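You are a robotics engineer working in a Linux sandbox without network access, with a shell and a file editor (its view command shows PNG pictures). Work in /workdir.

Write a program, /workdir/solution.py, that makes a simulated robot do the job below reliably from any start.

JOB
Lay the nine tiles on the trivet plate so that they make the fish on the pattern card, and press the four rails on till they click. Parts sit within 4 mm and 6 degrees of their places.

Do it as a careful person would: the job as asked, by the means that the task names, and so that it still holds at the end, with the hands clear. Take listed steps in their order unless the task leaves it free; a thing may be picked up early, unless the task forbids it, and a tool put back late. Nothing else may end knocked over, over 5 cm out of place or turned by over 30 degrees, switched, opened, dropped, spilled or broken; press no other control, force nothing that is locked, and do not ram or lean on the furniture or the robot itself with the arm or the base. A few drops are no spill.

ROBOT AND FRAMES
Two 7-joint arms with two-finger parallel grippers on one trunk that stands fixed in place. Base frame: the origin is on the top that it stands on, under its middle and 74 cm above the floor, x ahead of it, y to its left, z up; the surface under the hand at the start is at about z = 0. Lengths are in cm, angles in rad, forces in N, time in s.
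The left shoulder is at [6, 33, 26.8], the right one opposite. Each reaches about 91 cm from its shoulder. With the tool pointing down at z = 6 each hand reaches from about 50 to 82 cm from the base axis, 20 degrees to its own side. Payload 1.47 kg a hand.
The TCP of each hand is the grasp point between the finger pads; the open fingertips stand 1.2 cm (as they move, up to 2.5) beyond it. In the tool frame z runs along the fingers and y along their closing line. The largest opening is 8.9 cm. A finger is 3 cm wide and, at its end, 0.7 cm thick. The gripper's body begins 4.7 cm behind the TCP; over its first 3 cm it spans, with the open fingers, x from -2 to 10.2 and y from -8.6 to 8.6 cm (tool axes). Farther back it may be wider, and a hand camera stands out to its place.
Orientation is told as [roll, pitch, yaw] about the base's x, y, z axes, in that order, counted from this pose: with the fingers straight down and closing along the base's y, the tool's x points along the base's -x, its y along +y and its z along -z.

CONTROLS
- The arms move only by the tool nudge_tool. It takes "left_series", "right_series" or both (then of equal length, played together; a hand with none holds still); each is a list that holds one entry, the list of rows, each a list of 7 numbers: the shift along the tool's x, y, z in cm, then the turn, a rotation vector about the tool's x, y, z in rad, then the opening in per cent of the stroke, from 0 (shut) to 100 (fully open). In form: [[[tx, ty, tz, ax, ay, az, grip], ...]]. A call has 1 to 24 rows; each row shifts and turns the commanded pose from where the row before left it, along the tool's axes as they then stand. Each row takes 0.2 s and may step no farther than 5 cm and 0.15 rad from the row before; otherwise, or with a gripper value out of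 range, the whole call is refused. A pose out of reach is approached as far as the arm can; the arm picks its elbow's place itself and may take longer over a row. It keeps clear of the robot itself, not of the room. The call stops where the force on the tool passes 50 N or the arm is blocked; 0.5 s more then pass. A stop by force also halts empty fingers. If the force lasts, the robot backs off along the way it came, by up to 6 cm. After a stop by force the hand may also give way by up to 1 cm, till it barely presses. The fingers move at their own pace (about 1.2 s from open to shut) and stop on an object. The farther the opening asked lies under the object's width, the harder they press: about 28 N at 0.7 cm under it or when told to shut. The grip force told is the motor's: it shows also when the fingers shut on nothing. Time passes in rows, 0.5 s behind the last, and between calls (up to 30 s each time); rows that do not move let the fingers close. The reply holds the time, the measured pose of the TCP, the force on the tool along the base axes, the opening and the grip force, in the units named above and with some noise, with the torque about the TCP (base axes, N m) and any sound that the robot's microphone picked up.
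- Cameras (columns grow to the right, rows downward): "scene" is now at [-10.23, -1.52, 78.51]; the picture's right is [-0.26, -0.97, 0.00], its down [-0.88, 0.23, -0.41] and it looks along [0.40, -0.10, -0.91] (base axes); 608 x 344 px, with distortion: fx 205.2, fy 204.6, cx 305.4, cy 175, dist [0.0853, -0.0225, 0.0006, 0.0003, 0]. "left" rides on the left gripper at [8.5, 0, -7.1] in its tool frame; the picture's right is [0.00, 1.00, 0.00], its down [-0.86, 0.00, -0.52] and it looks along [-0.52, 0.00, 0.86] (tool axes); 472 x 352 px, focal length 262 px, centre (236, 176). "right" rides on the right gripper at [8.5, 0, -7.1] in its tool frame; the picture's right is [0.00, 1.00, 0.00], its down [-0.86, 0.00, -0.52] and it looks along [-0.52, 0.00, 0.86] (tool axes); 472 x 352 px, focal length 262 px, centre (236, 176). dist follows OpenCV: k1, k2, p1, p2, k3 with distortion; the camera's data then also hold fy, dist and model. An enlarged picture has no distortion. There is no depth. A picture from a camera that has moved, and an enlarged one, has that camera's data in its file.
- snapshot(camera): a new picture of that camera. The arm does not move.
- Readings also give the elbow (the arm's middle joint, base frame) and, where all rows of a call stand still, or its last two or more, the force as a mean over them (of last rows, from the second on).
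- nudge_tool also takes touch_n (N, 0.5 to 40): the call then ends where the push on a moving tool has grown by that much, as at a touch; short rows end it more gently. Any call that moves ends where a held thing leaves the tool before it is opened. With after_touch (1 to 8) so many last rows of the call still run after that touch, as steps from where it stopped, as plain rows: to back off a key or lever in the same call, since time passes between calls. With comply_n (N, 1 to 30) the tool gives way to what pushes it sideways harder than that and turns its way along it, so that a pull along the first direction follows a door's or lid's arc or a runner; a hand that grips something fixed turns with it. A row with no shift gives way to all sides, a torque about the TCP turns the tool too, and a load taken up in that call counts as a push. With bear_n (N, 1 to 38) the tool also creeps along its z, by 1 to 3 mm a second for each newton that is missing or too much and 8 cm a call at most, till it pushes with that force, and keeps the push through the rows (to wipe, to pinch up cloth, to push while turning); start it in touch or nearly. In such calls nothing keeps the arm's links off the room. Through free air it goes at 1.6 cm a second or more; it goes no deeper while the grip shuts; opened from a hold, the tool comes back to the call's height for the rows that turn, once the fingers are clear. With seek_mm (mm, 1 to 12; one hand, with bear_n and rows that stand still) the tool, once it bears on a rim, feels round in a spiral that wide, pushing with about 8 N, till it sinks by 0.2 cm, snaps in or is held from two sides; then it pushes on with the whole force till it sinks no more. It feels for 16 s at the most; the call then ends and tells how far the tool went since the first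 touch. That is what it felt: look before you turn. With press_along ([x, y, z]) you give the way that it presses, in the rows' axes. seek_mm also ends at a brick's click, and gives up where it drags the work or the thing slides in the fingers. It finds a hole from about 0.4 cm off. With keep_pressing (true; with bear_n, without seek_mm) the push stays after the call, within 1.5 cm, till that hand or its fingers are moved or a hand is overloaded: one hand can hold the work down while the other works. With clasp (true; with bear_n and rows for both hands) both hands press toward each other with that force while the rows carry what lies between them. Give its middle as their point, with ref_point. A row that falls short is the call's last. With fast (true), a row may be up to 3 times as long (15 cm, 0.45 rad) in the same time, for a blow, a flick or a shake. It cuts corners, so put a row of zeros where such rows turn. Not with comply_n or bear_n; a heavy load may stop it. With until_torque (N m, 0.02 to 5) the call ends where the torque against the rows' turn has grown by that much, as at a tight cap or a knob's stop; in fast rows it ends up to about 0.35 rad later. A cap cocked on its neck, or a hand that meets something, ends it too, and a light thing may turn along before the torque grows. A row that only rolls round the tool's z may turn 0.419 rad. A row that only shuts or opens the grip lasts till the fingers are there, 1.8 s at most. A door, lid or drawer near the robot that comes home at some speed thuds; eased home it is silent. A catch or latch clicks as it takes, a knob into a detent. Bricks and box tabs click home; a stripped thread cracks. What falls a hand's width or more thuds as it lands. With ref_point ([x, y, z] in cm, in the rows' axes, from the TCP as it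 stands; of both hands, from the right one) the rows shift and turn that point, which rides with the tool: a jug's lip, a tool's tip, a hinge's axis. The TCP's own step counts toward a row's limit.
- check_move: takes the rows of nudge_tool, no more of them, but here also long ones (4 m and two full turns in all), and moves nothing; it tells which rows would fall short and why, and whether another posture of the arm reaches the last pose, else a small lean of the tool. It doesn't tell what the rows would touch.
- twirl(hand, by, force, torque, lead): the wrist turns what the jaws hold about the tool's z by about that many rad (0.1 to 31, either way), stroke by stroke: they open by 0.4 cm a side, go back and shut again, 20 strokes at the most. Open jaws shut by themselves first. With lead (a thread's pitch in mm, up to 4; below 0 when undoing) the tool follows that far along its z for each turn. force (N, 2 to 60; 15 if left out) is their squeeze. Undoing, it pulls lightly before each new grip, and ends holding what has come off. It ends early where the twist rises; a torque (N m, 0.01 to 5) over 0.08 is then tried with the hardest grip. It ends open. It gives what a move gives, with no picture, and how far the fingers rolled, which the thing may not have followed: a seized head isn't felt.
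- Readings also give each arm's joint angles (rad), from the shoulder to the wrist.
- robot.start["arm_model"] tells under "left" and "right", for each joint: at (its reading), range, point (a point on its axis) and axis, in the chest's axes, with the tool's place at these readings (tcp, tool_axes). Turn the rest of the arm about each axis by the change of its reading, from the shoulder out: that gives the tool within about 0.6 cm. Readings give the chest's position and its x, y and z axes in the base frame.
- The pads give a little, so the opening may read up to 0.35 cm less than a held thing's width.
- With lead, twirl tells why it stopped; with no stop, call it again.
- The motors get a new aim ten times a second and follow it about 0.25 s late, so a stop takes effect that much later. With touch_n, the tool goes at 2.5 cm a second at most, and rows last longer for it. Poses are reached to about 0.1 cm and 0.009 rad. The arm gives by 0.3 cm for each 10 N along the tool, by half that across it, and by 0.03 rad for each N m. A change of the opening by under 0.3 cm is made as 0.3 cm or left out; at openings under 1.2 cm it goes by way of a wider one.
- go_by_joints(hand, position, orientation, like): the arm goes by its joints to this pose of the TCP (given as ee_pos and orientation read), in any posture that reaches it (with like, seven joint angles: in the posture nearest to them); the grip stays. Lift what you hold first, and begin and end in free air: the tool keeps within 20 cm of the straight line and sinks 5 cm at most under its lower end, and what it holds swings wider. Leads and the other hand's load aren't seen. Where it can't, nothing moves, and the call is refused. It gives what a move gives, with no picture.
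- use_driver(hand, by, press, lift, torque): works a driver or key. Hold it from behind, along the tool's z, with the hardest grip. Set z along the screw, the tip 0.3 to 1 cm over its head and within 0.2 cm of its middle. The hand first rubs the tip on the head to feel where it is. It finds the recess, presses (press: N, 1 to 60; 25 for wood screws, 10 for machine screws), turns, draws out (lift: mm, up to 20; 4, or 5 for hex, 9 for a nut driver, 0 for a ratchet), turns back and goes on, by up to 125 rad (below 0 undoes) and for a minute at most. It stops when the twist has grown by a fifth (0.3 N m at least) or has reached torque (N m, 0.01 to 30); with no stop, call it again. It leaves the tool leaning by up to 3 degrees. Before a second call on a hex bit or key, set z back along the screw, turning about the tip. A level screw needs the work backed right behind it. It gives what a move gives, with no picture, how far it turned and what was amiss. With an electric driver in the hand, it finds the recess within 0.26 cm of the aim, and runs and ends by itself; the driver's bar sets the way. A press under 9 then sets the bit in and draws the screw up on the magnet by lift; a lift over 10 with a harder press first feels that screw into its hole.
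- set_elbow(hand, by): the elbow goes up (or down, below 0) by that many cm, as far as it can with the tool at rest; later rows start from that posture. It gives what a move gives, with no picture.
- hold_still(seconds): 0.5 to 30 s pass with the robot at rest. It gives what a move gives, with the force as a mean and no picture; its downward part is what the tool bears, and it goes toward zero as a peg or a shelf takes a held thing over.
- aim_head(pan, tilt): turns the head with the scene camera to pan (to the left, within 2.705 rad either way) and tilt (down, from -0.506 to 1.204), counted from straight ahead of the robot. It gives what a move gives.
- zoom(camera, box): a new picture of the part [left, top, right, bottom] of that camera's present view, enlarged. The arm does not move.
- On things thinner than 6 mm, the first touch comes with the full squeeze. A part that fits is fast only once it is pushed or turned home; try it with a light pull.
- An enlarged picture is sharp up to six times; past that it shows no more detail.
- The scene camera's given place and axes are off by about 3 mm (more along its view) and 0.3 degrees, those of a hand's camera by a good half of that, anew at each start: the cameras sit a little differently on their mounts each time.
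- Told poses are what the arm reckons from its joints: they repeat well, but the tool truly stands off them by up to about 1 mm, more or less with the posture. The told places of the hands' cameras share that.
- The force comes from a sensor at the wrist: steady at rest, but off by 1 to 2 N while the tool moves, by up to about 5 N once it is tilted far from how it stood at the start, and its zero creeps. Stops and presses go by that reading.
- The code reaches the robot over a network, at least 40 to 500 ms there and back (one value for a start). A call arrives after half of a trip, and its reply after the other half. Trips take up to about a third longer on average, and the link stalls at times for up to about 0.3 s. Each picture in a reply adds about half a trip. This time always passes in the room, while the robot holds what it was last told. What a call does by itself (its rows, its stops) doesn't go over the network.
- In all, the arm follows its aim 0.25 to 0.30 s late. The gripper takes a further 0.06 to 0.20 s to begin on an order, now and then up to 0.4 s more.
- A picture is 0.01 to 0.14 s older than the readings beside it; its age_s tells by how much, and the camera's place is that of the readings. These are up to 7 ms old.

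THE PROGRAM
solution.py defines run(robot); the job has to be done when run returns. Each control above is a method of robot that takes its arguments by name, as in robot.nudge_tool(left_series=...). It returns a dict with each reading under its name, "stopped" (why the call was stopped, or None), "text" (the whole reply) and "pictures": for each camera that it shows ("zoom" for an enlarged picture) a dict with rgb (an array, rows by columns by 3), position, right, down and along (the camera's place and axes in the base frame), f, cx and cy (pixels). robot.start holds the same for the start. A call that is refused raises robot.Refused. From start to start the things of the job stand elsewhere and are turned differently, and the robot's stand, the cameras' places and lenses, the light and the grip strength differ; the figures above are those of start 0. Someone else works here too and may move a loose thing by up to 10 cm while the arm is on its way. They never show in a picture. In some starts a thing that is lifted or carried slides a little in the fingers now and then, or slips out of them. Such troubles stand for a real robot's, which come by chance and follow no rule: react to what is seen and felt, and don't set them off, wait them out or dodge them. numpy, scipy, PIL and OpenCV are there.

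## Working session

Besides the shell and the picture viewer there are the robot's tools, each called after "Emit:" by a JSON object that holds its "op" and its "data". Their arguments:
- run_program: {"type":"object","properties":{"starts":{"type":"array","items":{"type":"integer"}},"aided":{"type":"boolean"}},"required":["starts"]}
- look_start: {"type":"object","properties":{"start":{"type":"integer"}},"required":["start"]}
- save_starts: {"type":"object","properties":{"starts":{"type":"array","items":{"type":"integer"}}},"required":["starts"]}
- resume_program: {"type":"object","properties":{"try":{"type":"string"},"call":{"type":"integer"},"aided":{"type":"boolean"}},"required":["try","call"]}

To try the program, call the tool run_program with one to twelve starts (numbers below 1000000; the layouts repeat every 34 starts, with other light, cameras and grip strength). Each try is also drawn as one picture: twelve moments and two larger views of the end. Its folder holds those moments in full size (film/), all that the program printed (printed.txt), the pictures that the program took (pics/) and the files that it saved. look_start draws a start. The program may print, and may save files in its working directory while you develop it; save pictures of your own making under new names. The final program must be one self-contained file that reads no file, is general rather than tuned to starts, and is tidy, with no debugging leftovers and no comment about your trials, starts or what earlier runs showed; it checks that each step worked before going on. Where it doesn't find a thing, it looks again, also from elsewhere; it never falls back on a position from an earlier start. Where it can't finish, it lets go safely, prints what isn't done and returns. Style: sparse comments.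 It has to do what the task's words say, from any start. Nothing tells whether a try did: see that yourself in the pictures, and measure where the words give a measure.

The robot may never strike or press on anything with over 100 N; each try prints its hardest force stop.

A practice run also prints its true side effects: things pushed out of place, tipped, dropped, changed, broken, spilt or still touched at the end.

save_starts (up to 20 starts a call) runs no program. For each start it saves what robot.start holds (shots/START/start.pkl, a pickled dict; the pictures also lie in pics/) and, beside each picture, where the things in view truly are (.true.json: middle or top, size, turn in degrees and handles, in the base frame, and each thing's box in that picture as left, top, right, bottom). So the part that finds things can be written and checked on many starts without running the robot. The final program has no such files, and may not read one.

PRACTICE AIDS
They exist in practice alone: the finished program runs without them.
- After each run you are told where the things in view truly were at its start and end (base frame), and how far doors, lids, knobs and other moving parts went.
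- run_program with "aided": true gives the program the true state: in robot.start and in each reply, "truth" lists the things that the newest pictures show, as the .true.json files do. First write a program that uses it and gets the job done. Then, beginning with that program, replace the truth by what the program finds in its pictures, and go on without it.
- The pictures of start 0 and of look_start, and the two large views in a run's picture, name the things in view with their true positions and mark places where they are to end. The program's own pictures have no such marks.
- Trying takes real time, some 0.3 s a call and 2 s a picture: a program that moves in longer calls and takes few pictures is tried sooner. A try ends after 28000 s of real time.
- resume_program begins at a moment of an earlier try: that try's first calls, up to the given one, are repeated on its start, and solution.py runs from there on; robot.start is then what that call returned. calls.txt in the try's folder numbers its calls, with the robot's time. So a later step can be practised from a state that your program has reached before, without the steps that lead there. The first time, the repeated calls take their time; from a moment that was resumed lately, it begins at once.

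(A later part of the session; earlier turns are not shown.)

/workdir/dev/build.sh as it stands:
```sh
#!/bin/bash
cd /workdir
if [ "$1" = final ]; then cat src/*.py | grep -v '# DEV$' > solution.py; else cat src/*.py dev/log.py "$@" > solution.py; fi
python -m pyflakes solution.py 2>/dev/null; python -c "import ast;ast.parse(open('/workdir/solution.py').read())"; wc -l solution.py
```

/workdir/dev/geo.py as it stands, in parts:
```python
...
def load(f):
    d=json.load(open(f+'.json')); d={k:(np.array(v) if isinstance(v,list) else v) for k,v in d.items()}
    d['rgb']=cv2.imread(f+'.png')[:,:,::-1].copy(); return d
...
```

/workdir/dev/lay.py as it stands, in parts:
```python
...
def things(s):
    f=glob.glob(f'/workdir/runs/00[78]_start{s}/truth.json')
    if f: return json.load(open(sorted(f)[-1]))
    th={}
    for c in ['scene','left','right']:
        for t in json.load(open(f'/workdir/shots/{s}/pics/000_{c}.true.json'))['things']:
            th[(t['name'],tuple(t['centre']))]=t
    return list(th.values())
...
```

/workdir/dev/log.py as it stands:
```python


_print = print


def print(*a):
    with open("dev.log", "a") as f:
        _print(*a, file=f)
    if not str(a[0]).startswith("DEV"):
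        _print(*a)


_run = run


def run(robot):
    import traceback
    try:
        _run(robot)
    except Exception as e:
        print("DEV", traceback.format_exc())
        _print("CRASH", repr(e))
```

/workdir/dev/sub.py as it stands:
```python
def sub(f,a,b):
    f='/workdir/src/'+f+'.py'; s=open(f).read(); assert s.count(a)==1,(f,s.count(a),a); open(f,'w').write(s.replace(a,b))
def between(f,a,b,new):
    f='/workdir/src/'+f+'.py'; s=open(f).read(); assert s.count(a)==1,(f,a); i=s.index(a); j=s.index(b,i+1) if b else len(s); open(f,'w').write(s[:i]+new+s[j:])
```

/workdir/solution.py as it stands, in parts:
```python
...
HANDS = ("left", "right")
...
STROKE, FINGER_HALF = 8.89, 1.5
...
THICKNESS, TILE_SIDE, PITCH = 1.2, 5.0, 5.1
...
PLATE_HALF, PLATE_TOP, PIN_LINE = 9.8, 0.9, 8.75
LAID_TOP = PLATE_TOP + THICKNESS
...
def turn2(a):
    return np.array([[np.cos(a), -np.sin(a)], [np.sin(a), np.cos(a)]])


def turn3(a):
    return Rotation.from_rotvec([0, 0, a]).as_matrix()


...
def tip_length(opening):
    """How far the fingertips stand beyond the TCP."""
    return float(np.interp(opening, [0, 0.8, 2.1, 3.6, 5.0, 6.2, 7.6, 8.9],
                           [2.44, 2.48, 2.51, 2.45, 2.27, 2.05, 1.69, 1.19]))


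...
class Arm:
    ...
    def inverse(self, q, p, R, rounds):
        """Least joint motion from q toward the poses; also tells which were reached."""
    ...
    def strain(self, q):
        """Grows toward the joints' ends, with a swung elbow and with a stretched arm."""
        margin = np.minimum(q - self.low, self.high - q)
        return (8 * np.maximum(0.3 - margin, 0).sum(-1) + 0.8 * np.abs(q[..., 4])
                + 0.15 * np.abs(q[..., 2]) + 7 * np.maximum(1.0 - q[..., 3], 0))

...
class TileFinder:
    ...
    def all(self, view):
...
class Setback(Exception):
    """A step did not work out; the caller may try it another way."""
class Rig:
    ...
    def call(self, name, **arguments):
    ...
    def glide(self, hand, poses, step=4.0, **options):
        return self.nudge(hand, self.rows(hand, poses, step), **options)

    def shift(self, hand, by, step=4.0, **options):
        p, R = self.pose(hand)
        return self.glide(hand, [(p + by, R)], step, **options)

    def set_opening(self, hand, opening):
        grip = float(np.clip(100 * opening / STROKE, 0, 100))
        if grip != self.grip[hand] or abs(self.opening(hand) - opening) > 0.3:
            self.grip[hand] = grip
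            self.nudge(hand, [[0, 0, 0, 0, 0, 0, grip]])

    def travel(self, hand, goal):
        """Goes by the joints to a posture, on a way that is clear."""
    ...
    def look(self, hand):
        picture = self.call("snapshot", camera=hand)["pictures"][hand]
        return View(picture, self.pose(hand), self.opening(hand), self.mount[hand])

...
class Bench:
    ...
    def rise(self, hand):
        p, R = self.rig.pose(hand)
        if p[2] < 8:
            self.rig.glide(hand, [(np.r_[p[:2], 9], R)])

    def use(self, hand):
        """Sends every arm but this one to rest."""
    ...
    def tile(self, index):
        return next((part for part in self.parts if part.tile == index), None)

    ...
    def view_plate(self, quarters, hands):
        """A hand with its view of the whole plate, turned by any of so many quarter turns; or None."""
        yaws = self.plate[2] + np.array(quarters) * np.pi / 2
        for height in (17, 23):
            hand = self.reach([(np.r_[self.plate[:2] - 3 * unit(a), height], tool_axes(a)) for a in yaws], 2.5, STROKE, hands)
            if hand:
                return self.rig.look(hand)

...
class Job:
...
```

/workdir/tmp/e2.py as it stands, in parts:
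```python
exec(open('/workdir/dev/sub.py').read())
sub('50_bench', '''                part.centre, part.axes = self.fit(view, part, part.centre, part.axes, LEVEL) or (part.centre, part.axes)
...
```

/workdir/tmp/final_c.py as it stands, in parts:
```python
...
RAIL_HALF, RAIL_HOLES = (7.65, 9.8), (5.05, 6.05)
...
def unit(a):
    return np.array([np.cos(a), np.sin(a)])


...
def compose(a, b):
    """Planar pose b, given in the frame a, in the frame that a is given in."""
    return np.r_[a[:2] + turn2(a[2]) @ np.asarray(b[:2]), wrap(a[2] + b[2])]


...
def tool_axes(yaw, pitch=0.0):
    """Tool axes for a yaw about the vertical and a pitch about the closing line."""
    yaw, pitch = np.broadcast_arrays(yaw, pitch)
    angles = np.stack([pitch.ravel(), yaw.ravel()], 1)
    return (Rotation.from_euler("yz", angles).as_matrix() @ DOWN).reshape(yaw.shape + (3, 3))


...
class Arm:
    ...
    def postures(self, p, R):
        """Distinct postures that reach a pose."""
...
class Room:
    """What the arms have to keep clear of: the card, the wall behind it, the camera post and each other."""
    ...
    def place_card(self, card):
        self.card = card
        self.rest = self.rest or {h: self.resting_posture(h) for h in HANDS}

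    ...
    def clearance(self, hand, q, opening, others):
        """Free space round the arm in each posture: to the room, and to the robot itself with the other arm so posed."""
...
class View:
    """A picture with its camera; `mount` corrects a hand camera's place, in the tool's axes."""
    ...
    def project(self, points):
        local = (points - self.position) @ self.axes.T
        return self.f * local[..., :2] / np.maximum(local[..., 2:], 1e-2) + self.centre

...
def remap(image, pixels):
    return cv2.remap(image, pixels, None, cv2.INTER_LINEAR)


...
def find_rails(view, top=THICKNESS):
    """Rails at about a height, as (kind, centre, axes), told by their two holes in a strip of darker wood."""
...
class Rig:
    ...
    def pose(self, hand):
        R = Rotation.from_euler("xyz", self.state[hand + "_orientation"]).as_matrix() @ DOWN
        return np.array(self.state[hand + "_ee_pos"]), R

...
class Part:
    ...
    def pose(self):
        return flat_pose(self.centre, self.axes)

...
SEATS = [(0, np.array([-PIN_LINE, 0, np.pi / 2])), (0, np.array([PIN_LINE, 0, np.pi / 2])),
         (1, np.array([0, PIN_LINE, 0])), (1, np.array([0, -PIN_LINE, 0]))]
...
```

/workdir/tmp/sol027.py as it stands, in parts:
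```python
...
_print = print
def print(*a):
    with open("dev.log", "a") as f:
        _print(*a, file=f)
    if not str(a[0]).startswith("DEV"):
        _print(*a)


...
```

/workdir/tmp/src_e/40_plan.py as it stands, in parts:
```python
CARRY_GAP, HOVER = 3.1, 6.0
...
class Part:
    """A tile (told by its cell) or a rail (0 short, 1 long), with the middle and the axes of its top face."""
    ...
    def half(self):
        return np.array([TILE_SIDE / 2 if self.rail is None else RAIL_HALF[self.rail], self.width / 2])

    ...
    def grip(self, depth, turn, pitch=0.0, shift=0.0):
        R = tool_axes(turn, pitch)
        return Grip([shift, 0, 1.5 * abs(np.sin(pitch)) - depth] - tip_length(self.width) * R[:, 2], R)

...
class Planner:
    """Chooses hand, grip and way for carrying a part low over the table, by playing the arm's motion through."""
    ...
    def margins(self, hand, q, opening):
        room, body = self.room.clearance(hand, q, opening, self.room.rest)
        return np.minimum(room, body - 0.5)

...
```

View /workdir/tmp/a.png

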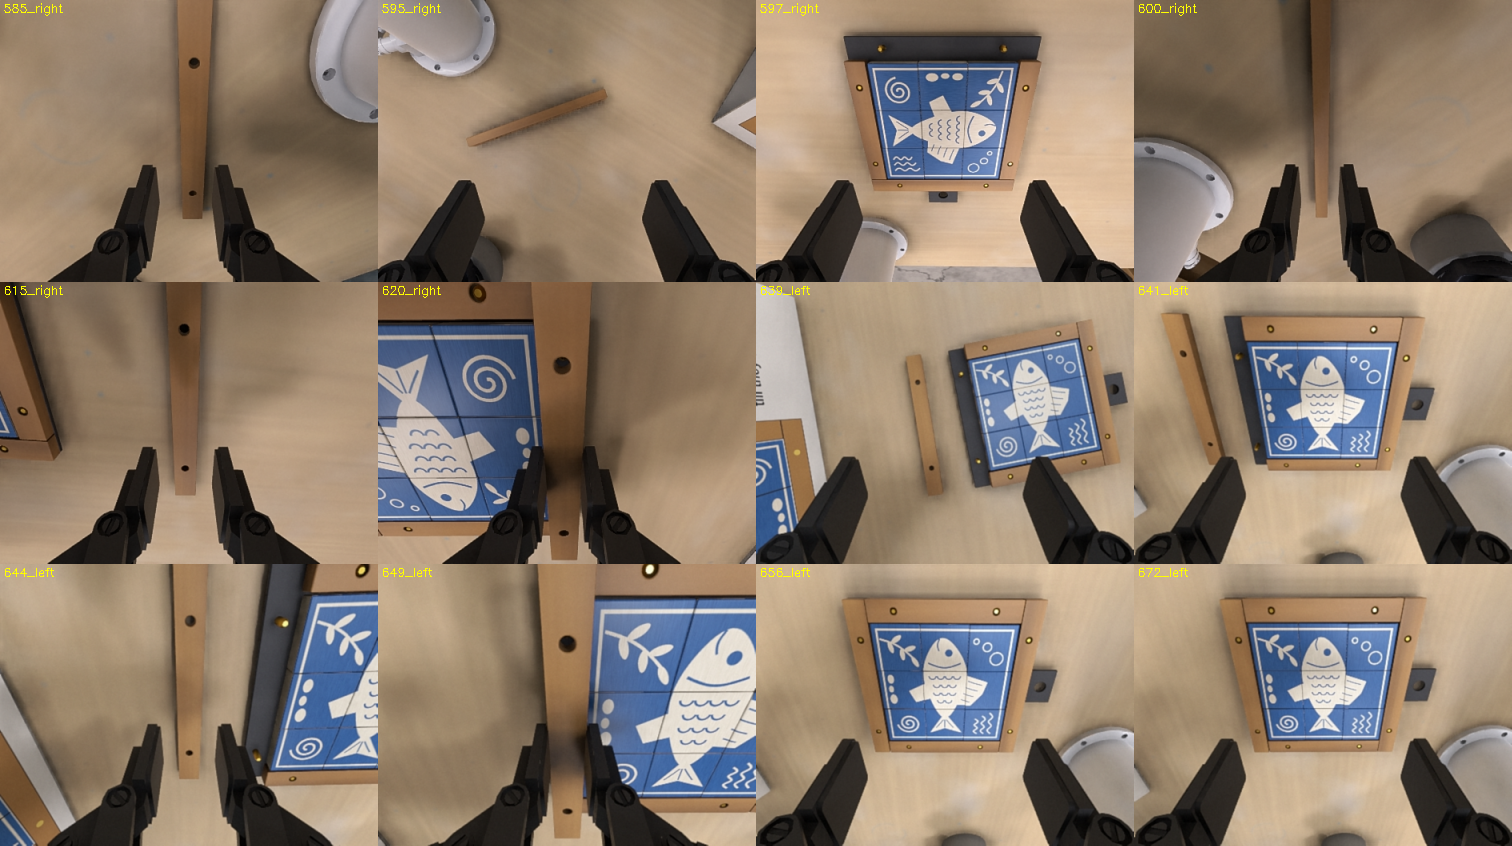

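```bash
cd /workdir && cat > tmp/grain.py <<'E'
import sys,json,numpy as np,cv2
sys.path.insert(0,'/workdir')
from PIL import Image
import importlib.util
spec=importlib.util.spec_from_file_location('s','/workdir/tmp/final_c.py'); s=importlib.util.module_from_spec(spec); spec.loader.exec_module(s)
rows=[]
for f in sys.argv[2:]:
    d=json.load(open(f[:-4]+'.json')); d['rgb']=np.array(Image.open(f).convert('RGB'))
    v=s.View(d)
    for kind,c,R in s.find_rails(v):
        xs=np.arange(-10.2,10.2,1/30); ys=np.arange(-1.3,1.3,1/30)
        P=c+np.stack([*np.meshgrid(xs,ys),np.zeros((len(ys),len(xs)))],-1)@R.T
        im=cv2.remap(v.rgb,v.project(P).astype(np.float32),None,cv2.INTER_CUBIC).mean(2)
        inner=(np.abs(ys)<0.9)[:,None]&(np.abs(xs)<s.RAIL_HALF[kind]-.2)[None]&(im>20)
        w=inner.astype(np.float32)
        g=np.log(im.clip(5)); 
        lo=cv2.GaussianBlur(g*w,(0,0),25)/(cv2.GaussianBlur(w,(0,0),25)+1e-6)
        hi=cv2.GaussianBlur(g-lo,(0,0),sigmaX=4,sigmaY=1)
        o=np.clip(128+hi*2000,0,255).astype(np.uint8)
        o=cv2.resize(o,None,fx=2,fy=2); cv2.putText(o,f.split('/')[-1]+' k%d'%kind,(5,15),0,0.5,255,1)
        rows.append(o)
Image.fromarray(np.vstack(rows)).save(sys.argv[1])
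E
P=runs/056_start136/pics; cat $P/585_right.json; python tmp/grain.py tmp/a.png $P/511_left.png $P/585_right.png $P/615_right.png $P/639_left.png $P/644_left.png
grep -h -A6 -E "SETBACK a (long|short) rail is not in" runs/0[23]*/dev.log | grep -E "^DEV found a" | awk '{print $4, ($0 ~ /ON EDGE/)}' | sort | uniq -c
```

```text
{"position": [5.66, 18.05, 16.18], "right": [-0.0508, 0.9987, 0.0028], "down": [0.8541, 0.042, 0.5184], "along": [0.5176, 0.0288, -0.8552], "f": 261.5, "cx": 236.0, "cy": 176.0, "age_s": 0.05}      8 long 0
      2 long 1
     12 short 0
```

View /workdir/tmp/a.png

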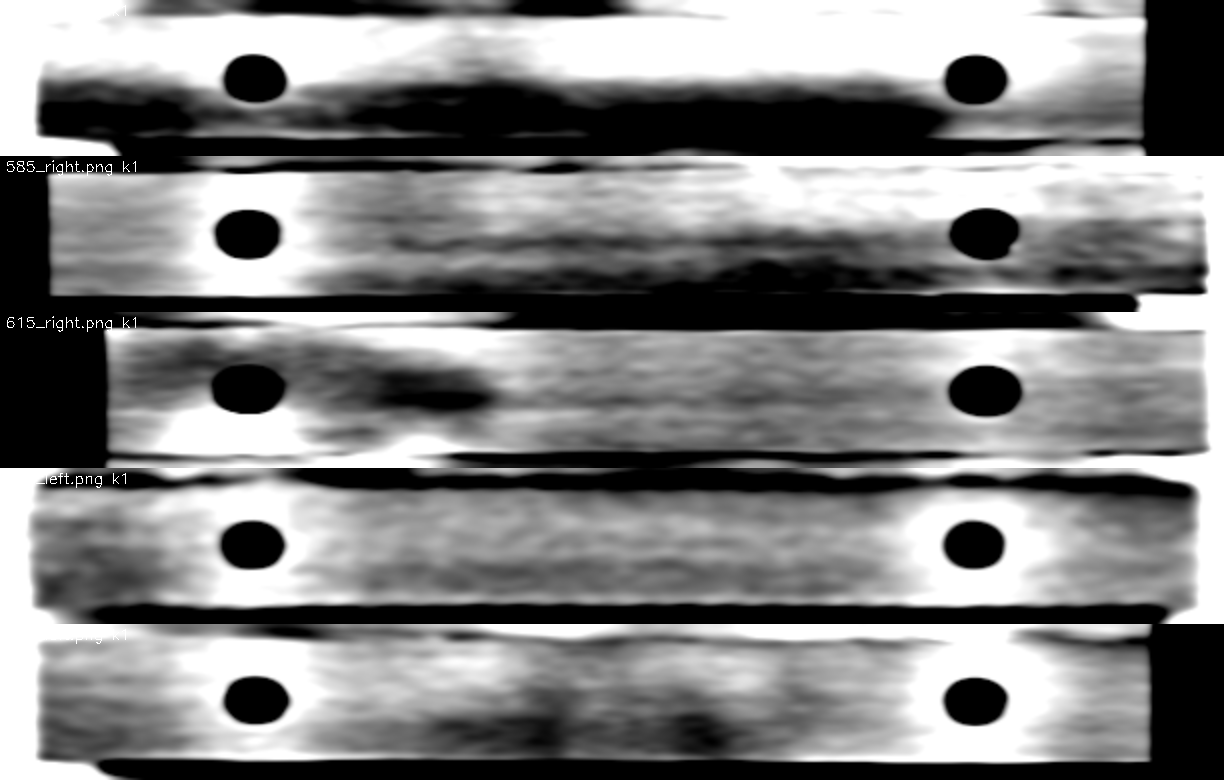

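```bash
cd /workdir && cat dev/lay.py dev/lifttest.py dev/misplace.py; ls shots | tr '\n' ' '
```

```text
import json,glob,os,pickle,numpy as np
def things(s):
    f=glob.glob(f'/workdir/runs/00[78]_start{s}/truth.json')
    if f: return json.load(open(sorted(f)[-1]))
    th={}
    for c in ['scene','left','right']:
        for t in json.load(open(f'/workdir/shots/{s}/pics/000_{c}.true.json'))['things']:
            th[(t['name'],tuple(t['centre']))]=t
    return list(th.values())
def pose(t):
    a=np.radians(t['yaw']);c=np.array(t['centre'][:2])
    if t['name']=='trivet plate': c=c-1.8*np.array([-np.sin(a),np.cos(a)])
    if t['name']=='short rail': a+=np.pi/2
    return np.r_[c,a]


def _run(robot):
    import pickle
    if "arm_model" not in robot.start:
        robot.start["arm_model"] = pickle.load(open("/workdir/shots/84/start.pkl", "rb"))["arm_model"]
    job = Job(robot)
    rig, bench = job.rig, job.bench
    bench.room.place_card(np.array([65.3, 17.3, np.radians(-89)]))
    bench.plate, bench.plate_known = np.array([37.05, 24.18, -1.623]), True
    bench.working, bench.calibrated = {"right"}, {"right"}
    rig.grip["right"] = 0
    seat = SEATS[3][1]
    q = compose(bench.plate, seat)
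    part = Part(np.r_[q[:2], LAID_TOP], turn3(q[2]), rail=1)
    part.seat = seat
    bench.parts.append(part)
    outward = np.r_[turn2(bench.plate[2]) @ part.seat[:2] / PIN_LINE, 0]
    along = np.cross(UP, outward)
    for force, opening, lean, low, rise, swing, up in TRIALS:
        half = opening / 2 + 0.3
        corner = np.r_[bench.plate[:2], low] + (PLATE_HALF + 0.7) * outward + half * along
        def tip(R):
            return R @ (-FINGER_HALF * np.sign(R[:, 0] @ outward), half * np.sign(R[:, 1] @ along), tip_length(opening))
        def turned(v, R):
            return Rotation.from_rotvec(v).as_matrix() @ R
        upright = tool_axes(np.arctan2(outward[1], outward[0]) - 0.05 + np.array([0, np.pi]))
        hand = bench.reach([(corner - tip(R) + 4.5 * UP, R) for R in turned(lean * along, upright)], 0.7, opening, ["right"], drop=4.5)
        R = rig.pose(hand)[1]
        rig.glide(hand, [(corner - tip(R) + 1.4 * UP, R)])
        rig.feel(hand, -1.4 * UP)
        force += np.array(rig.state[hand + "_contact_force"]) @ outward
        def show(s):
            p, R = rig.pose(hand)
            _print(s, ((p + tip(R) - corner) @ np.array([outward, UP]).T).round(2), (np.array(rig.state[hand + "_contact_force"]) @ np.array([outward, UP]).T).round(1), (rig.reply["stopped"] or "")[:20], end=" | ")
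        show("down")
        rig.bear(hand, force, way=-outward)
        show("bear")
        for turn, by in ((-rise / (2 * half) * outward, up * UP), (swing * UP, -swing * 2 * half * outward), (0 * UP, 0.8 * UP), (0 * UP, 0.8 * UP)):
            p, R = rig.pose(hand)
            goal = turned(turn, R)
            rig.nudge(hand, rig.rows(hand, [(p + tip(R) + by - tip(goal), goal)], 0.12, 0.025), bear_n=force, press_along=(-outward @ R).tolist())
            show("step")
            rig.look(hand)
        rig.shift(hand, 0.5 * outward + 0.2 * UP)
        rig.shift(hand, 4 * UP)
        rig.look(hand)
        hand = job.touch(part)
        _print("\n", force, opening, lean, low, "height", round(job.tip_height(hand), 2))
        high = abs(job.tip_height(hand)) > 0.4
        rig.shift(hand, 3 * UP)
        if high:
            break
    bench.view_plate(range(4), HANDS)


TRIALS = [(5, 5, 0.27, 1.0, 0.9, 0.11, 0.2), (4, 5, 0.27, 1.0, 0.9, 0.11, 0.3), (3, 5, 0.3, 1.05, 1.0, 0.14, 0.12)]


_lower = Job.lower
_state = {}


def _bad_lower(self, pose):
    bench, part = self.bench, self.held[0]
    if not _state:
        rng = np.random.default_rng(int(abs(self.rig.robot.start["left_ee_pos"][0] * 1000 + self.rig.robot.start["right_ee_pos"][1] * 777)))
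        _state["at"] = {int(rng.integers(9, 11)): 1, int(rng.choice([11, 12, 12])): 1}
        _state["rng"] = rng
    if part.rail is not None and _state["at"].pop(len(bench.laid()), 0):
        out = _state["rng"].choice([0.35, 0.5, 0.5, 0.8, -0.4])
        print("DEV MISPLACE found", len(bench.laid()), out, self.rig.state["t"])
        _lower(self, pose + np.r_[pose[:2] / np.linalg.norm(pose[:2]) * out, 0])
        return 0.7
    return _lower(self, pose)


Job.lower = _bad_lower
0 1 10 11 111 112 113 12 13 14 15 16 17 18 19 2 20 21 22 23 24 25 26 27 28 29 3 30 31 32 33 4 5 6 7 77 8 84 9 
```

```bash
cd /workdir && cat > tmp/clasp_feas.py <<'E'
import sys,pickle,itertools,time,numpy as np
sys.path.insert(0,'/workdir'); sys.path.insert(0,'/workdir/dev')
from lay import things,pose
import importlib.util
spec=importlib.util.spec_from_file_location('s','/workdir/tmp/final_c.py'); s=importlib.util.module_from_spec(spec); spec.loader.exec_module(s)
from scipy.spatial.transform import Rotation
UP=s.UP
def go(st):
    start=pickle.load(open(f'shots/{st}/start.pkl','rb'))
    room=s.Room(start); th=things(st)
    card=pose(next(t for t in th if t['name']=='pattern card')); plate=pose(next(t for t in th if t['name']=='trivet plate'))
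    room.place_card(card)
    out=[]
    for kind,seat in s.SEATS[2:]:
        q=s.compose(plate,seat); along=np.r_[s.unit(q[2]),0]; c=np.r_[q[:2],1.4]
        res={}
        for name,turns,leans in (('narrow',(0,np.pi),(0,)),('narrow lean',(0,np.pi),(0,.2,.4)),('any',np.arange(4)*np.pi/2,(0,.2,.4))):
            best=-9
            for sign in (1,-1):
                opts={}
                for hand,sg in zip(s.HANDS,(sign,-sign)):
                    e=sg*along; arm=room.arms[hand]; qs=[]
                    for t,l in itertools.product(turns,leans):
                        R=Rotation.from_rotvec(l*np.cross(UP,e)).as_matrix()@s.tool_axes(q[2]+t)
                        p=c+e*(9.8+1.5+.5)-R[:,2]*2.44
                        qs.append(arm.postures(p,R))
                    qs=np.vstack(qs)
                    if len(qs):
                        m=np.min(room.clearance(hand,qs,0,room.rest),0)
                        ok=(m>.7)&(np.minimum(qs-arm.low,arm.high-qs).min(1)>.15)
                        qs=qs[ok]
                    opts[hand]=qs
                if not len(opts['left']) or not len(opts['right']): continue
                for ql in opts['left']:
                    b=room.clearance('right',opts['right'],0,{'left':ql})[1]
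                    best=max(best,b.max())
            res[name]=round(float(best),1)
        out.append(res)
    return st,out
from multiprocessing import Pool
with Pool(8) as P:
    for st,o in P.imap(go,range(34)): print(st,[list(r.values()) for r in o])
E
nproc; OMP_NUM_THREADS=1 python tmp/clasp_feas.py
```

```text
2
0 [[4.7, 6.2, 6.2], [7.6, 18.5, 18.7]]
1 [[9.7, 18.5, 18.7], [7.1, 12.9, 14.0]]
2 [[-4.1, 7.0, 7.0], [10.9, 19.8, 19.8]]
3 [[10.7, 19.4, 19.4], [-9.0, -9.0, -9.0]]
4 [[11.4, 17.7, 17.7], [6.5, 7.2, 7.2]]
5 [[3.4, 5.9, 7.0], [5.6, 10.7, 13.4]]
6 [[8.9, 20.5, 20.5], [5.4, 11.6, 12.9]]
7 [[4.8, 8.4, 8.4], [11.4, 19.8, 19.8]]
8 [[9.4, 19.8, 19.8], [6.4, 12.7, 14.1]]
9 [[10.3, 21.0, 21.0], [5.6, 18.1, 18.1]]
10 [[11.4, 19.3, 19.3], [-4.0, 0.8, 0.8]]
11 [[5.9, 12.8, 12.8], [3.9, 5.7, 5.7]]
12 [[6.9, 10.9, 13.2], [10.1, 18.5, 18.5]]
13 [[11.4, 20.0, 20.0], [-3.8, 1.5, 7.4]]
14 [[7.1, 14.0, 15.5], [9.3, 19.3, 19.3]]
15 [[11.4, 19.4, 19.4], [-9.0, -9.0, -9.0]]
16 [[11.4, 19.3, 19.3], [-9.0, 16.2, 17.0]]
17 [[3.9, 6.3, 6.3], [4.3, 7.2, 8.1]]
18 [[9.3, 18.5, 18.7], [6.8, 12.9, 14.3]]
19 [[10.4, 16.1, 16.1], [11.4, 16.2, 20.1]]
20 [[9.4, 20.7, 20.7], [6.4, 12.6, 14.0]]
21 [[11.4, 18.6, 18.6], [-4.7, 1.1, 1.1]]
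22 [[10.3, 18.5, 18.7], [7.0, 10.7, 12.7]]
23 [[11.4, 19.3, 19.3], [-2.9, 1.6, 1.7]]
24 [[-9.0, -9.0, -9.0], [-9.0, -9.0, -9.0]]
25 [[11.4, 18.2, 18.4], [-3.0, 2.1, 2.1]]
26 [[11.4, 19.1, 19.1], [-3.3, 3.5, 3.5]]
27 [[10.3, 14.8, 14.8], [0.5, 2.5, 2.5]]
28 [[11.4, 16.7, 16.7], [-3.9, 3.7, 3.7]]
29 [[5.8, 10.2, 10.2], [-9.0, -9.0, -9.0]]
30 [[3.8, 4.5, 4.5], [5.2, 8.9, 9.0]]
31 [[11.4, 19.6, 19.6], [-3.3, -0.6, -0.5]]
32 [[-9.0, -9.0, -9.0], [9.3, 14.9, 14.9]]
33 [[9.8, 21.0, 21.0], [7.1, 18.5, 18.5]]
```

```bash
cd /workdir && cat dev/sub.py && grep -n "def pry_rail" -A26 src/60_job.py && grep -n "pry" src/*.py && grep -n "def drag" -B2 -A3 src/40_plan.py && tail -5 src/40_plan.py && grep -n "def bear" -A6 src/30_rig.py
```

```text
def sub(f,a,b):
    f='/workdir/src/'+f+'.py'; s=open(f).read(); assert s.count(a)==1,(f,s.count(a),a); open(f,'w').write(s.replace(a,b))
def between(f,a,b,new):
    f='/workdir/src/'+f+'.py'; s=open(f).read(); assert s.count(a)==1,(f,a); i=s.index(a); j=s.index(b,i+1) if b else len(s); open(f,'w').write(s[:i]+new+s[j:])
435:    def pry_rail(self, part):
436-        """Wipes a short rail up and off its pins with a corner of the shut fingers; a long one would jam on the way."""
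437-        rig, bench = self.rig, self.bench
438-        outward = np.r_[turn2(bench.plate[2]) @ part.seat[:2] / PIN_LINE, 0]
439-        corner = np.r_[bench.plate[:2], PLATE_TOP - 0.1] + (PLATE_HALF + 0.5) * outward
440-        upright = tool_axes(np.arctan2(outward[1], outward[0]) + np.array([0, np.pi]))
441-        leaning = Rotation.from_rotvec(0.2 * np.cross(UP, outward)).as_matrix() @ upright
442-
443-        def tool(R, rise):
444-            return corner + rise * UP - R @ (-FINGER_HALF * np.sign(R[:, 0] @ outward), 0, tip_length(0)), R
445-
446-        hand = bench.reach([tool(R, 4.5) for R in leaning], 0.7, 0.0, drop=4.5)
447-        if hand is None:
448-            raise Setback(f"there is no room to take {part.name} off again")
449-        R = rig.pose(hand)[1]
450-        bench.charted = False
451-        rig.glide(hand, [tool(R, 1.6)])
452-        if not rig.feel(hand, -1.6 * UP):
453-            force = 6 + np.clip(rig.state[hand + "_contact_force"] @ outward, -3, 3)
454-            rig.bear(hand, force, 5 * [[0] * 7], -outward)
455-            rig.bear(hand, force, rig.rows(hand, [(rig.pose(hand)[0] + 2.2 * UP, R)], 0.15), -outward)
456-        print("DEV PRY", part.seat, hand, ((rig.pose(hand)[0] - tool(R, 0)[0]) @ np.array([outward, UP]).T).round(2), rig.reply["stopped"])  # DEV
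457-        rig.shift(hand, 0.5 * outward)
458-        rig.shift(hand, 3 * UP)
459-
460-    def turn_over(self, part, seat):
461-        """Lets the held rail roll off the pins of a seat, onto its other face or half way there."""
src/60_job.py:435:    def pry_rail(self, part):
src/60_job.py:547:                yield ("pry", number), 12, self.pry_rail, (part,)
159-        return sorted((plan for plan in found if plan.margin > -0.3), key=lambda plan: plan.cost)
160-
161:    def drag(self, part, way):
162-        """A plan for drawing a part along with the shut fingers set on its top, or None."""
163-        found = []
164-        for hand, yaw, pitch in itertools.product(HANDS, np.arange(8) * np.pi / 4, (0, -0.3, 0.3, -0.55, 0.55)):
            margin = np.min([self.margins(hand, posture, 0) for posture in (hover, q, end)], axis=0)
            cost = arm.strain(q) + 2 * np.maximum(3 - margin, 0) + 3 * abs(pitch) + self.doubt(hand, part.centre + offset, R)
            found += [Plan(cost[i], margin[i], hand, Grip(part.axes.T @ offset, part.axes.T @ R), hover[i], way, 0, 0)
                      for i in np.flatnonzero(above & along & (margin > 0))]
        return min(found, key=lambda plan: plan.cost, default=None)
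186:    def bear(self, hand, force, rows=(), way=-UP):
187-        """Pushes with a force, at rest and then through the rows."""
188-        rest = [[0, 0, 0, 0, 0, 0, self.grip[hand]]] * 3
189-        return self.nudge(hand, rest + list(rows), bear_n=force, press_along=(way @ self.pose(hand)[1]).tolist())
190-
191-    def feel(self, hand, by):
192-        """Moves slowly; tells whether it met something."""
```

Emit:
{"op": "save_starts", "data": {"starts": [136]}}

```text
shots/136: start.pkl, pics/000_scene.true.json, pics/000_right.true.json, pics/000_left.true.json
```

```bash
cd /workdir && cat > tmp/e.py <<'E'
exec(open('/workdir/dev/sub.py').read())
sub('30_rig','''    def feel(self, hand, by):''','''    def clasp(self, force, way, step):
        """Both hands press toward each other with a force while they shift together."""
        series = {}
        for hand in HANDS:
            p, R = self.pose(hand)
            series[hand + "_series"] = [[[0, 0, 0, 0, 0, 0, self.grip[hand]]] * 3 + self.rows(hand, [(p + way, R)], step)]
        return self.call("nudge_tool", **series, bear_n=force, clasp=True)["stopped"]

    def feel(self, hand, by):''')
open('/workdir/src/40_plan.py','a').write('''
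    def end_holds(self, hand, part, outward, way):
        """Ways to set a corner of the shut fingers beside a rail's end, as (cost, postures on the way, p, R)."""
        arm, found = self.room.arms[hand], []
        corner = part.centre + (part.half[0] + 0.6) * outward - THICKNESS / 2 * UP
        for turn, lean in itertools.product((0, np.pi), (0.05, 0.2, 0.4)[:2 + part.rail]):
            R = Rotation.from_rotvec(lean * np.cross(UP, outward)).as_matrix() @ tool_axes(np.arctan2(outward[1], outward[0]) + turn)
            p = corner - R @ (-FINGER_HALF * np.sign(R[:, 0] @ outward), 0, tip_length(0))
            for q in arm.postures(p, R):
                track, reached = arm.inverse(np.tile(q, (3, 1)), p + np.array([HOVER * UP, 0 * UP, way]), R, 8)
                margin = self.margins(hand, track, 0).min()
                if reached.all() and margin > 0.3:
                    found.append((arm.strain(track).max() + 2 * max(3 - margin, 0) + 2 * lean, track, p, R))
        return found

    def clasp(self, part, way):
        """For each hand (hover, p, R), so that the two can take a rail between them and shift it; or None."""
        found = []
        for outward in (part.axes[:, 0], -part.axes[:, 0]):
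            lefts, rights = self.end_holds("left", part, outward, way), self.end_holds("right", part, -outward, way)
            for cost, track, p, R in lefts if rights else ():
                tracks = np.vstack([right[1] for right in rights])
                gaps = np.min([self.room.clearance("right", tracks, 0, {"left": q})[1] for q in track], axis=0)
                found += [(cost + right[0] + 2 * max(4 - gap, 0), {"left": (track[0], p, R), "right": (right[1][0], *right[2:])})
                          for right, gap in zip(rights, gaps.reshape(-1, 3).min(1)) if gap > 1]
        return min(found, key=lambda option: option[0])[1] if found else None
''')
sub('60_job','''    def turn_over(self, part, seat):''','''    def lift_rail(self, part):
        """Clasps a rail by its ends with both hands, lifts it off its pins and leaves it lying on the tiles."""
        rig, bench = self.rig, self.bench
        inward = np.r_[turn2(bench.plate[2]) @ part.seat[:2] / -PIN_LINE, 0]
        holds = bench.planner.clasp(part, 1.8 * UP + 2.6 * inward)
        if holds is None:
            raise Setback(f"there is no room to take {part.name} off again")
        bench.use(None)
        for hand, (hover, _, _) in holds.items():
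            bench.working.add(hand)
            rig.set_opening(hand, 0)
            rig.travel(hand, hover)
        bench.charted = False
        for hand, (_, p, R) in holds.items():
            rig.glide(hand, [(p + 1.2 * UP, R)])
            if rig.feel(hand, -1.2 * UP):
                raise Setback(f"the fingers did not get down beside {part.name}")
        for way, step in ((0 * UP, 1), (1.8 * UP, 0.15), (2.6 * inward, 0.3), (-0.5 * UP, 0.15)):
            stopped = rig.clasp(7, way, step)
            print("DEV CLASP", stopped, [((rig.pose(h)[0] - holds[h][1]) @ np.array([part.axes[:, 0], inward, UP]).T).round(2) for h in HANDS], [(np.array(rig.state[h + "_contact_force"]) @ np.array([part.axes[:, 0], inward, UP]).T).round(1) for h in HANDS])  # DEV
            if stopped:
                break
        for hand, (_, p, R) in holds.items():
            rig.shift(hand, 0.6 * np.sign((p - part.centre) @ part.axes[:, 0]) * part.axes[:, 0], 0.3)
        for hand in HANDS:
            bench.rise(hand)

    def turn_over(self, part, seat):''')
E
python tmp/e.py; cat > dev/clasptest.py <<'E'


def _run(robot):
    import pickle
    if "arm_model" not in robot.start:
        robot.start["arm_model"] = pickle.load(open("/workdir/shots/136/start.pkl", "rb"))["arm_model"]
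    job = Job(robot)
    rig, bench = job.rig, job.bench
    bench.room.place_card(np.array([60.0, 3.4, np.radians(-45)]))
    bench.plate, bench.plate_known = np.array([31.92, -24.68, np.radians(136)]), True
    bench.working, bench.calibrated = {"left"}, {"left"}
    seat = SEATS[3][1]
    q = compose(bench.plate, seat)
    part = Part(np.r_[q[:2], LAID_TOP], turn3(q[2]), rail=1)
    part.seat = seat
    bench.parts.append(part)
    job.lift_rail(part)
    _print(rig.reply["text"])
    rig.look("left"), rig.look("right")
    bench.view_plate(range(4), HANDS)
    bench.use(None)
E
dev/build.sh dev/clasptest.py
cat > tmp/clasp_feas2.py <<'E'
import sys,pickle,itertools,time,numpy as np
sys.path.insert(0,'/workdir'); sys.path.insert(0,'/workdir/dev')
from lay import things,pose
import solution as s
UP=s.UP
def go(st):
    start=pickle.load(open(f'shots/{st}/start.pkl','rb'))
    room=s.Room(start); th=things(st)
    card=pose(next(t for t in th if t['name']=='pattern card')); plate=pose(next(t for t in th if t['name']=='trivet plate'))
    room.place_card(card); pl=s.Planner(room)
    out=[]; t=time.time()
    for kind,seat in s.SEATS:
        q=s.compose(plate,seat); part=s.Part(np.r_[q[:2],2.1],s.turn3(q[2]),rail=kind)
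        inward=np.r_[s.turn2(plate[2])@seat[:2]/-8.75,0]
        out.append(int(pl.clasp(part,1.8*UP+2.6*inward) is not None))
    return st,out,round(time.time()-t,1)
from multiprocessing import Pool
with Pool(2) as P:
    r=P.map(go,range(34))
print(r); print(np.sum([x[1] for x in r],0))
E
OMP_NUM_THREADS=1 python tmp/clasp_feas2.py
```

```text
2364 solution.py
[(0, [1, 1, 1, 1], 3.4), (1, [1, 1, 1, 1], 3.3), (2, [1, 1, 1, 1], 4.5), (3, [0, 1, 1, 1], 3.3), (4, [1, 1, 1, 1], 6.2), (5, [1, 1, 1, 1], 3.0), (6, [1, 1, 1, 1], 3.9), (7, [1, 1, 1, 1], 4.2), (8, [1, 1, 1, 1], 4.7), (9, [1, 1, 1, 1], 3.3), (10, [1, 1, 1, 1], 3.7), (11, [0, 1, 1, 1], 3.8), (12, [1, 1, 1, 1], 3.2), (13, [1, 1, 1, 1], 4.8), (14, [1, 1, 1, 1], 2.7), (15, [1, 0, 1, 1], 3.0), (16, [1, 1, 1, 1], 3.6), (17, [1, 1, 1, 1], 3.6), (18, [1, 1, 1, 1], 3.6), (19, [1, 1, 1, 1], 3.1), (20, [1, 1, 1, 1], 3.7), (21, [1, 1, 1, 0], 4.0), (22, [1, 1, 1, 1], 3.8), (23, [1, 1, 1, 1], 4.5), (24, [1, 1, 1, 0], 2.6), (25, [1, 1, 1, 1], 4.6), (26, [1, 1, 1, 1], 4.1), (27, [1, 1, 1, 1], 4.1), (28, [1, 1, 1, 0], 3.9), (29, [1, 1, 1, 0], 2.3), (30, [1, 0, 1, 1], 2.5), (31, [1, 1, 1, 1], 3.6), (32, [0, 1, 0, 1], 2.7), (33, [1, 1, 1, 1], 3.7)]
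[31 32 33 30]
```

Emit:
{"op": "resume_program", "data": {"try": "056_start136", "call": 617}}

```text
start 136: the program ran to its end; ended at 1052 s after 14 calls; force stops 0; side effects: none; picture: runs/058_start136/film.png
truly, at the start (base frame, cm): trivet plate middle [30.7, -26.0, 1.0], turned 136.0 degrees; sgraffito tile middle [50.3, -41.4, 0.6], turned 135.0 degrees; sgraffito tile middle [-6.6, -6.4, 0.6], turned 109.0 degrees; sgraffito tile middle [6.1, -9.2, 0.6], turned 139.0 degrees; sgraffito tile middle [59.5, -47.5, 0.6], turned 56.0 degrees; sgraffito tile middle [12.9, -19.7, 0.6], turned -97.0 degrees; sgraffito tile middle [49.1, -14.2, 0.6], turned 87.0 degrees; sgraffito tile middle [54.2, -33.3, 0.6], turned 93.0 degrees; sgraffito tile middle [23.0, -8.1, 0.6], turned -120.0 degrees; sgraffito tile middle [37.8, -2.9, 0.6], turned -107.0 degrees; long rail middle [14.5, 19.2, 0.6], turned 3.0 degrees; short rail middle [27.0, 7.9, 0.6], turned 102.0 degrees; long rail middle [63.7, -33.0, 0.6], turned -46.0 degrees; short rail middle [72.9, -22.8, 0.6], turned 140.0 degrees; pattern card middle [60.0, 3.4, 13.3], turned -45.0 degrees
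truly, at the end (base frame, cm): trivet plate middle [30.7, -26.0, 1.0], turned 136.0 degrees; sgraffito tile middle [32.0, -31.9, 1.5], turned 138.0 degrees; sgraffito tile middle [28.3, -28.4, 1.5], turned 136.0 degrees; sgraffito tile middle [24.6, -24.9, 1.5], turned 135.0 degrees; sgraffito tile middle [35.6, -28.2, 1.5], turned 136.0 degrees; sgraffito tile middle [31.8, -24.9, 1.5], turned 136.0 degrees; sgraffito tile middle [28.1, -21.3, 1.5], turned 135.0 degrees; sgraffito tile middle [39.0, -24.5, 1.5], turned 136.0 degrees; sgraffito tile middle [35.3, -21.0, 1.5], turned 136.0 degrees; sgraffito tile middle [31.7, -17.5, 1.5], turned 136.0 degrees; long rail middle [14.6, 22.8, 0.6], turned 2.0 degrees; short rail middle [25.6, -18.6, 1.5], turned 136.0 degrees; long rail middle [25.8, -31.0, 1.6], turned -44.0 degrees; short rail middle [38.2, -30.7, 1.5], turned 136.0 degrees; pattern card middle [60.0, 3.4, 13.3], turned -45.0 degrees
CRASH Setback('nudge_tool refused: give rows for one hand, or as many for the one as for the other')
```

```bash
cd /workdir && cat > tmp/e.py <<'E'
exec(open('/workdir/dev/sub.py').read())
between('30_rig','    def clasp(self','    def feel(self','''    def clasp(self, force, way, count):
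        """Both hands press toward each other with a force, at rest and then while they shift together in so many rows."""
        series = {hand + "_series": [[[0, 0, 0, 0, 0, 0, self.grip[hand]]] * 3
                                     + [[*map(float, way @ self.pose(hand)[1] / count), 0, 0, 0, self.grip[hand]]] * count]
                  for hand in HANDS}
        return self.call("nudge_tool", **series, bear_n=force, clasp=True)["stopped"]

''')
sub('60_job','''for way, step in ((0 * UP, 1), (1.8 * UP, 0.15), (2.6 * inward, 0.3), (-0.5 * UP, 0.15)):
            stopped = rig.clasp(7, way, step)''','''for way, count in ((0 * UP, 5), (1.8 * UP, 12), (2.6 * inward, 8), (-0.5 * UP, 4)):
            stopped = rig.clasp(7, way, count)''')
E
python tmp/e.py; sed -i 's/SEATS\[3\]/SEATS[2]/' dev/clasptest.py; dev/build.sh dev/clasptest.py
```

```text
2363 solution.py
```

Emit:
{"op": "resume_program", "data": {"try": "056_start136", "call": 617}}

```text
start 136: the program ran to its end; ended at 1083 s after 29 calls; force stops 0; side effects: none; picture: runs/059_start136/film.png
truly, at the start (base frame, cm): trivet plate middle [30.7, -26.0, 1.0], turned 136.0 degrees; sgraffito tile middle [50.3, -41.4, 0.6], turned 135.0 degrees; sgraffito tile middle [-6.6, -6.4, 0.6], turned 109.0 degrees; sgraffito tile middle [6.1, -9.2, 0.6], turned 139.0 degrees; sgraffito tile middle [59.5, -47.5, 0.6], turned 56.0 degrees; sgraffito tile middle [12.9, -19.7, 0.6], turned -97.0 degrees; sgraffito tile middle [49.1, -14.2, 0.6], turned 87.0 degrees; sgraffito tile middle [54.2, -33.3, 0.6], turned 93.0 degrees; sgraffito tile middle [23.0, -8.1, 0.6], turned -120.0 degrees; sgraffito tile middle [37.8, -2.9, 0.6], turned -107.0 degrees; long rail middle [14.5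, 19.2, 0.6], turned 3.0 degrees; short rail middle [27.0, 7.9, 0.6], turned 102.0 degrees; long rail middle [63.7, -33.0, 0.6], turned -46.0 degrees; short rail middle [72.9, -22.8, 0.6], turned 140.0 degrees; pattern card middle [60.0, 3.4, 13.3], turned -45.0 degrees
truly, at the end (base frame, cm): trivet plate middle [30.7, -26.0, 1.0], turned 136.0 degrees; sgraffito tile middle [32.0, -31.9, 1.5], turned 138.0 degrees; sgraffito tile middle [28.3, -28.4, 1.5], turned 136.0 degrees; sgraffito tile middle [24.6, -24.9, 1.5], turned 135.0 degrees; sgraffito tile middle [35.6, -28.2, 1.5], turned 136.0 degrees; sgraffito tile middle [31.8, -24.8, 1.5], turned 136.0 degrees; sgraffito tile middle [28.1, -21.3, 1.5], turned 135.0 degrees; sgraffito tile middle [39.0, -24.5, 1.5], turned 136.0 degrees; sgraffito tile middle [35.3, -21.0, 1.5], turned 136.0 degrees; sgraffito tile middle [31.7, -17.5, 1.5], turned 136.0 degrees; long rail middle [14.6, 22.8, 0.6], turned 2.0 degrees; short rail middle [25.6, -18.6, 1.5], turned 136.0 degrees; long rail middle [27.5, -29.1, 2.7], turned -44.0 degrees; short rail middle [38.2, -30.7, 1.5], turned 136.0 degrees
t: 1069.3
left_ee_pos: [18.81, -20.57, 8.98]
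left_orientation: [0.0, 0.398, 2.37]
left_contact_force: [-1.0, 0.5, -0.1]
left_torque: [-0.1, -0.17, -0.03]
left_opening: 0.0
left_gripper_force: 22.6
left_joint angles: [1.874, 0.347, -0.508, 2.211, -0.232, 0.309, 0.857]
left_elbow: [4.21, 18.6, 52.8]
right_ee_pos: [35.98, -37.24, 8.96]
right_orientation: [0.007, 0.049, -0.768]
right_contact_force: [-0.5, -0.5, 0.3]
right_torque: [0.07, -0.07, -0.01]
right_opening: 0.0
right_gripper_force: 21.0
right_joint angles: [0.717, -0.459, -0.942, 2.758, -0.49, 0.768, -2.166]
right_elbow: [1.1, -42.89, 54.4]
right joints allow a turn about the tool's z of: [5.76, -1.396]
chest position: [-0.01, -0.0, 26.81]
chest axes: [[1.0, 0.0, 0.0], [0.0, 1.0, 0.0], [0.0, 0.0, 1.0]]
head pan, tilt: [0.0, 1.15]
```

```bash
cd /workdir && cat runs/059_start136/dev.log | head; ls runs/059_start136/pics | grep png; cat runs/059_start136/calls.txt | tail -30 | tr '\n' ';'
```

```text
DEV CLASP None [array([-0.68, -0.06, -0.09]), array([0.59, 0.06, 0.12])] [array([8. , 1. , 1.5]), array([-6.7,  0.1,  0.3])]
DEV CLASP None [array([-0.63, -0.12,  1.55]), array([0.69, 0.03, 1.89])] [array([ 7.2, -0.4, -0.6]), array([-6.6, -0.5,  0.3])]
DEV CLASP None [array([-0.62,  2.49,  1.59]), array([0.69, 2.65, 1.93])] [array([ 7.8, -0.4, -0.4]), array([-7.4, -0.6,  0.5])]
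DEV CLASP None [array([-0.62,  2.49,  1.09]), array([0.69, 2.65, 1.45])] [array([ 7.2, -0.3, -0.3]), array([-6.4, -0.8,  0.3])]
675_left.png
696_left.png
697_right.png
702_left.png
617 1027.0 s snapshot;618 1029.9 s go_by_joints;619 1032.5 s go_by_joints;620 1035.5 s nudge_tool;621 1037.5 s go_by_joints;622 1039.4 s go_by_joints;623 1040.8 s nudge_tool;624 1043.7 s go_by_joints;625 1046.7 s go_by_joints;626 1047.7 s nudge_tool;627 1050.3 s nudge_tool;628 1051.6 s nudge_tool;629 1054.2 s nudge_tool;630 1056.4 s nudge_tool;631 1060.1 s nudge_tool;632 1062.9 s nudge_tool;633 1064.9 s nudge_tool;634 1066.2 s nudge_tool;635 1067.4 s nudge_tool;636 1068.5 s nudge_tool;637 1069.3 s nudge_tool;638 1069.3 s snapshot;639 1069.5 s snapshot;640 1072.4 s go_by_joints;641 1075.3 s go_by_joints;642 1077.3 s nudge_tool;643 1079.4 s go_by_joints;644 1079.4 s snapshot;645 1081.2 s go_by_joints;646 1083.0 s go_by_joints;
```

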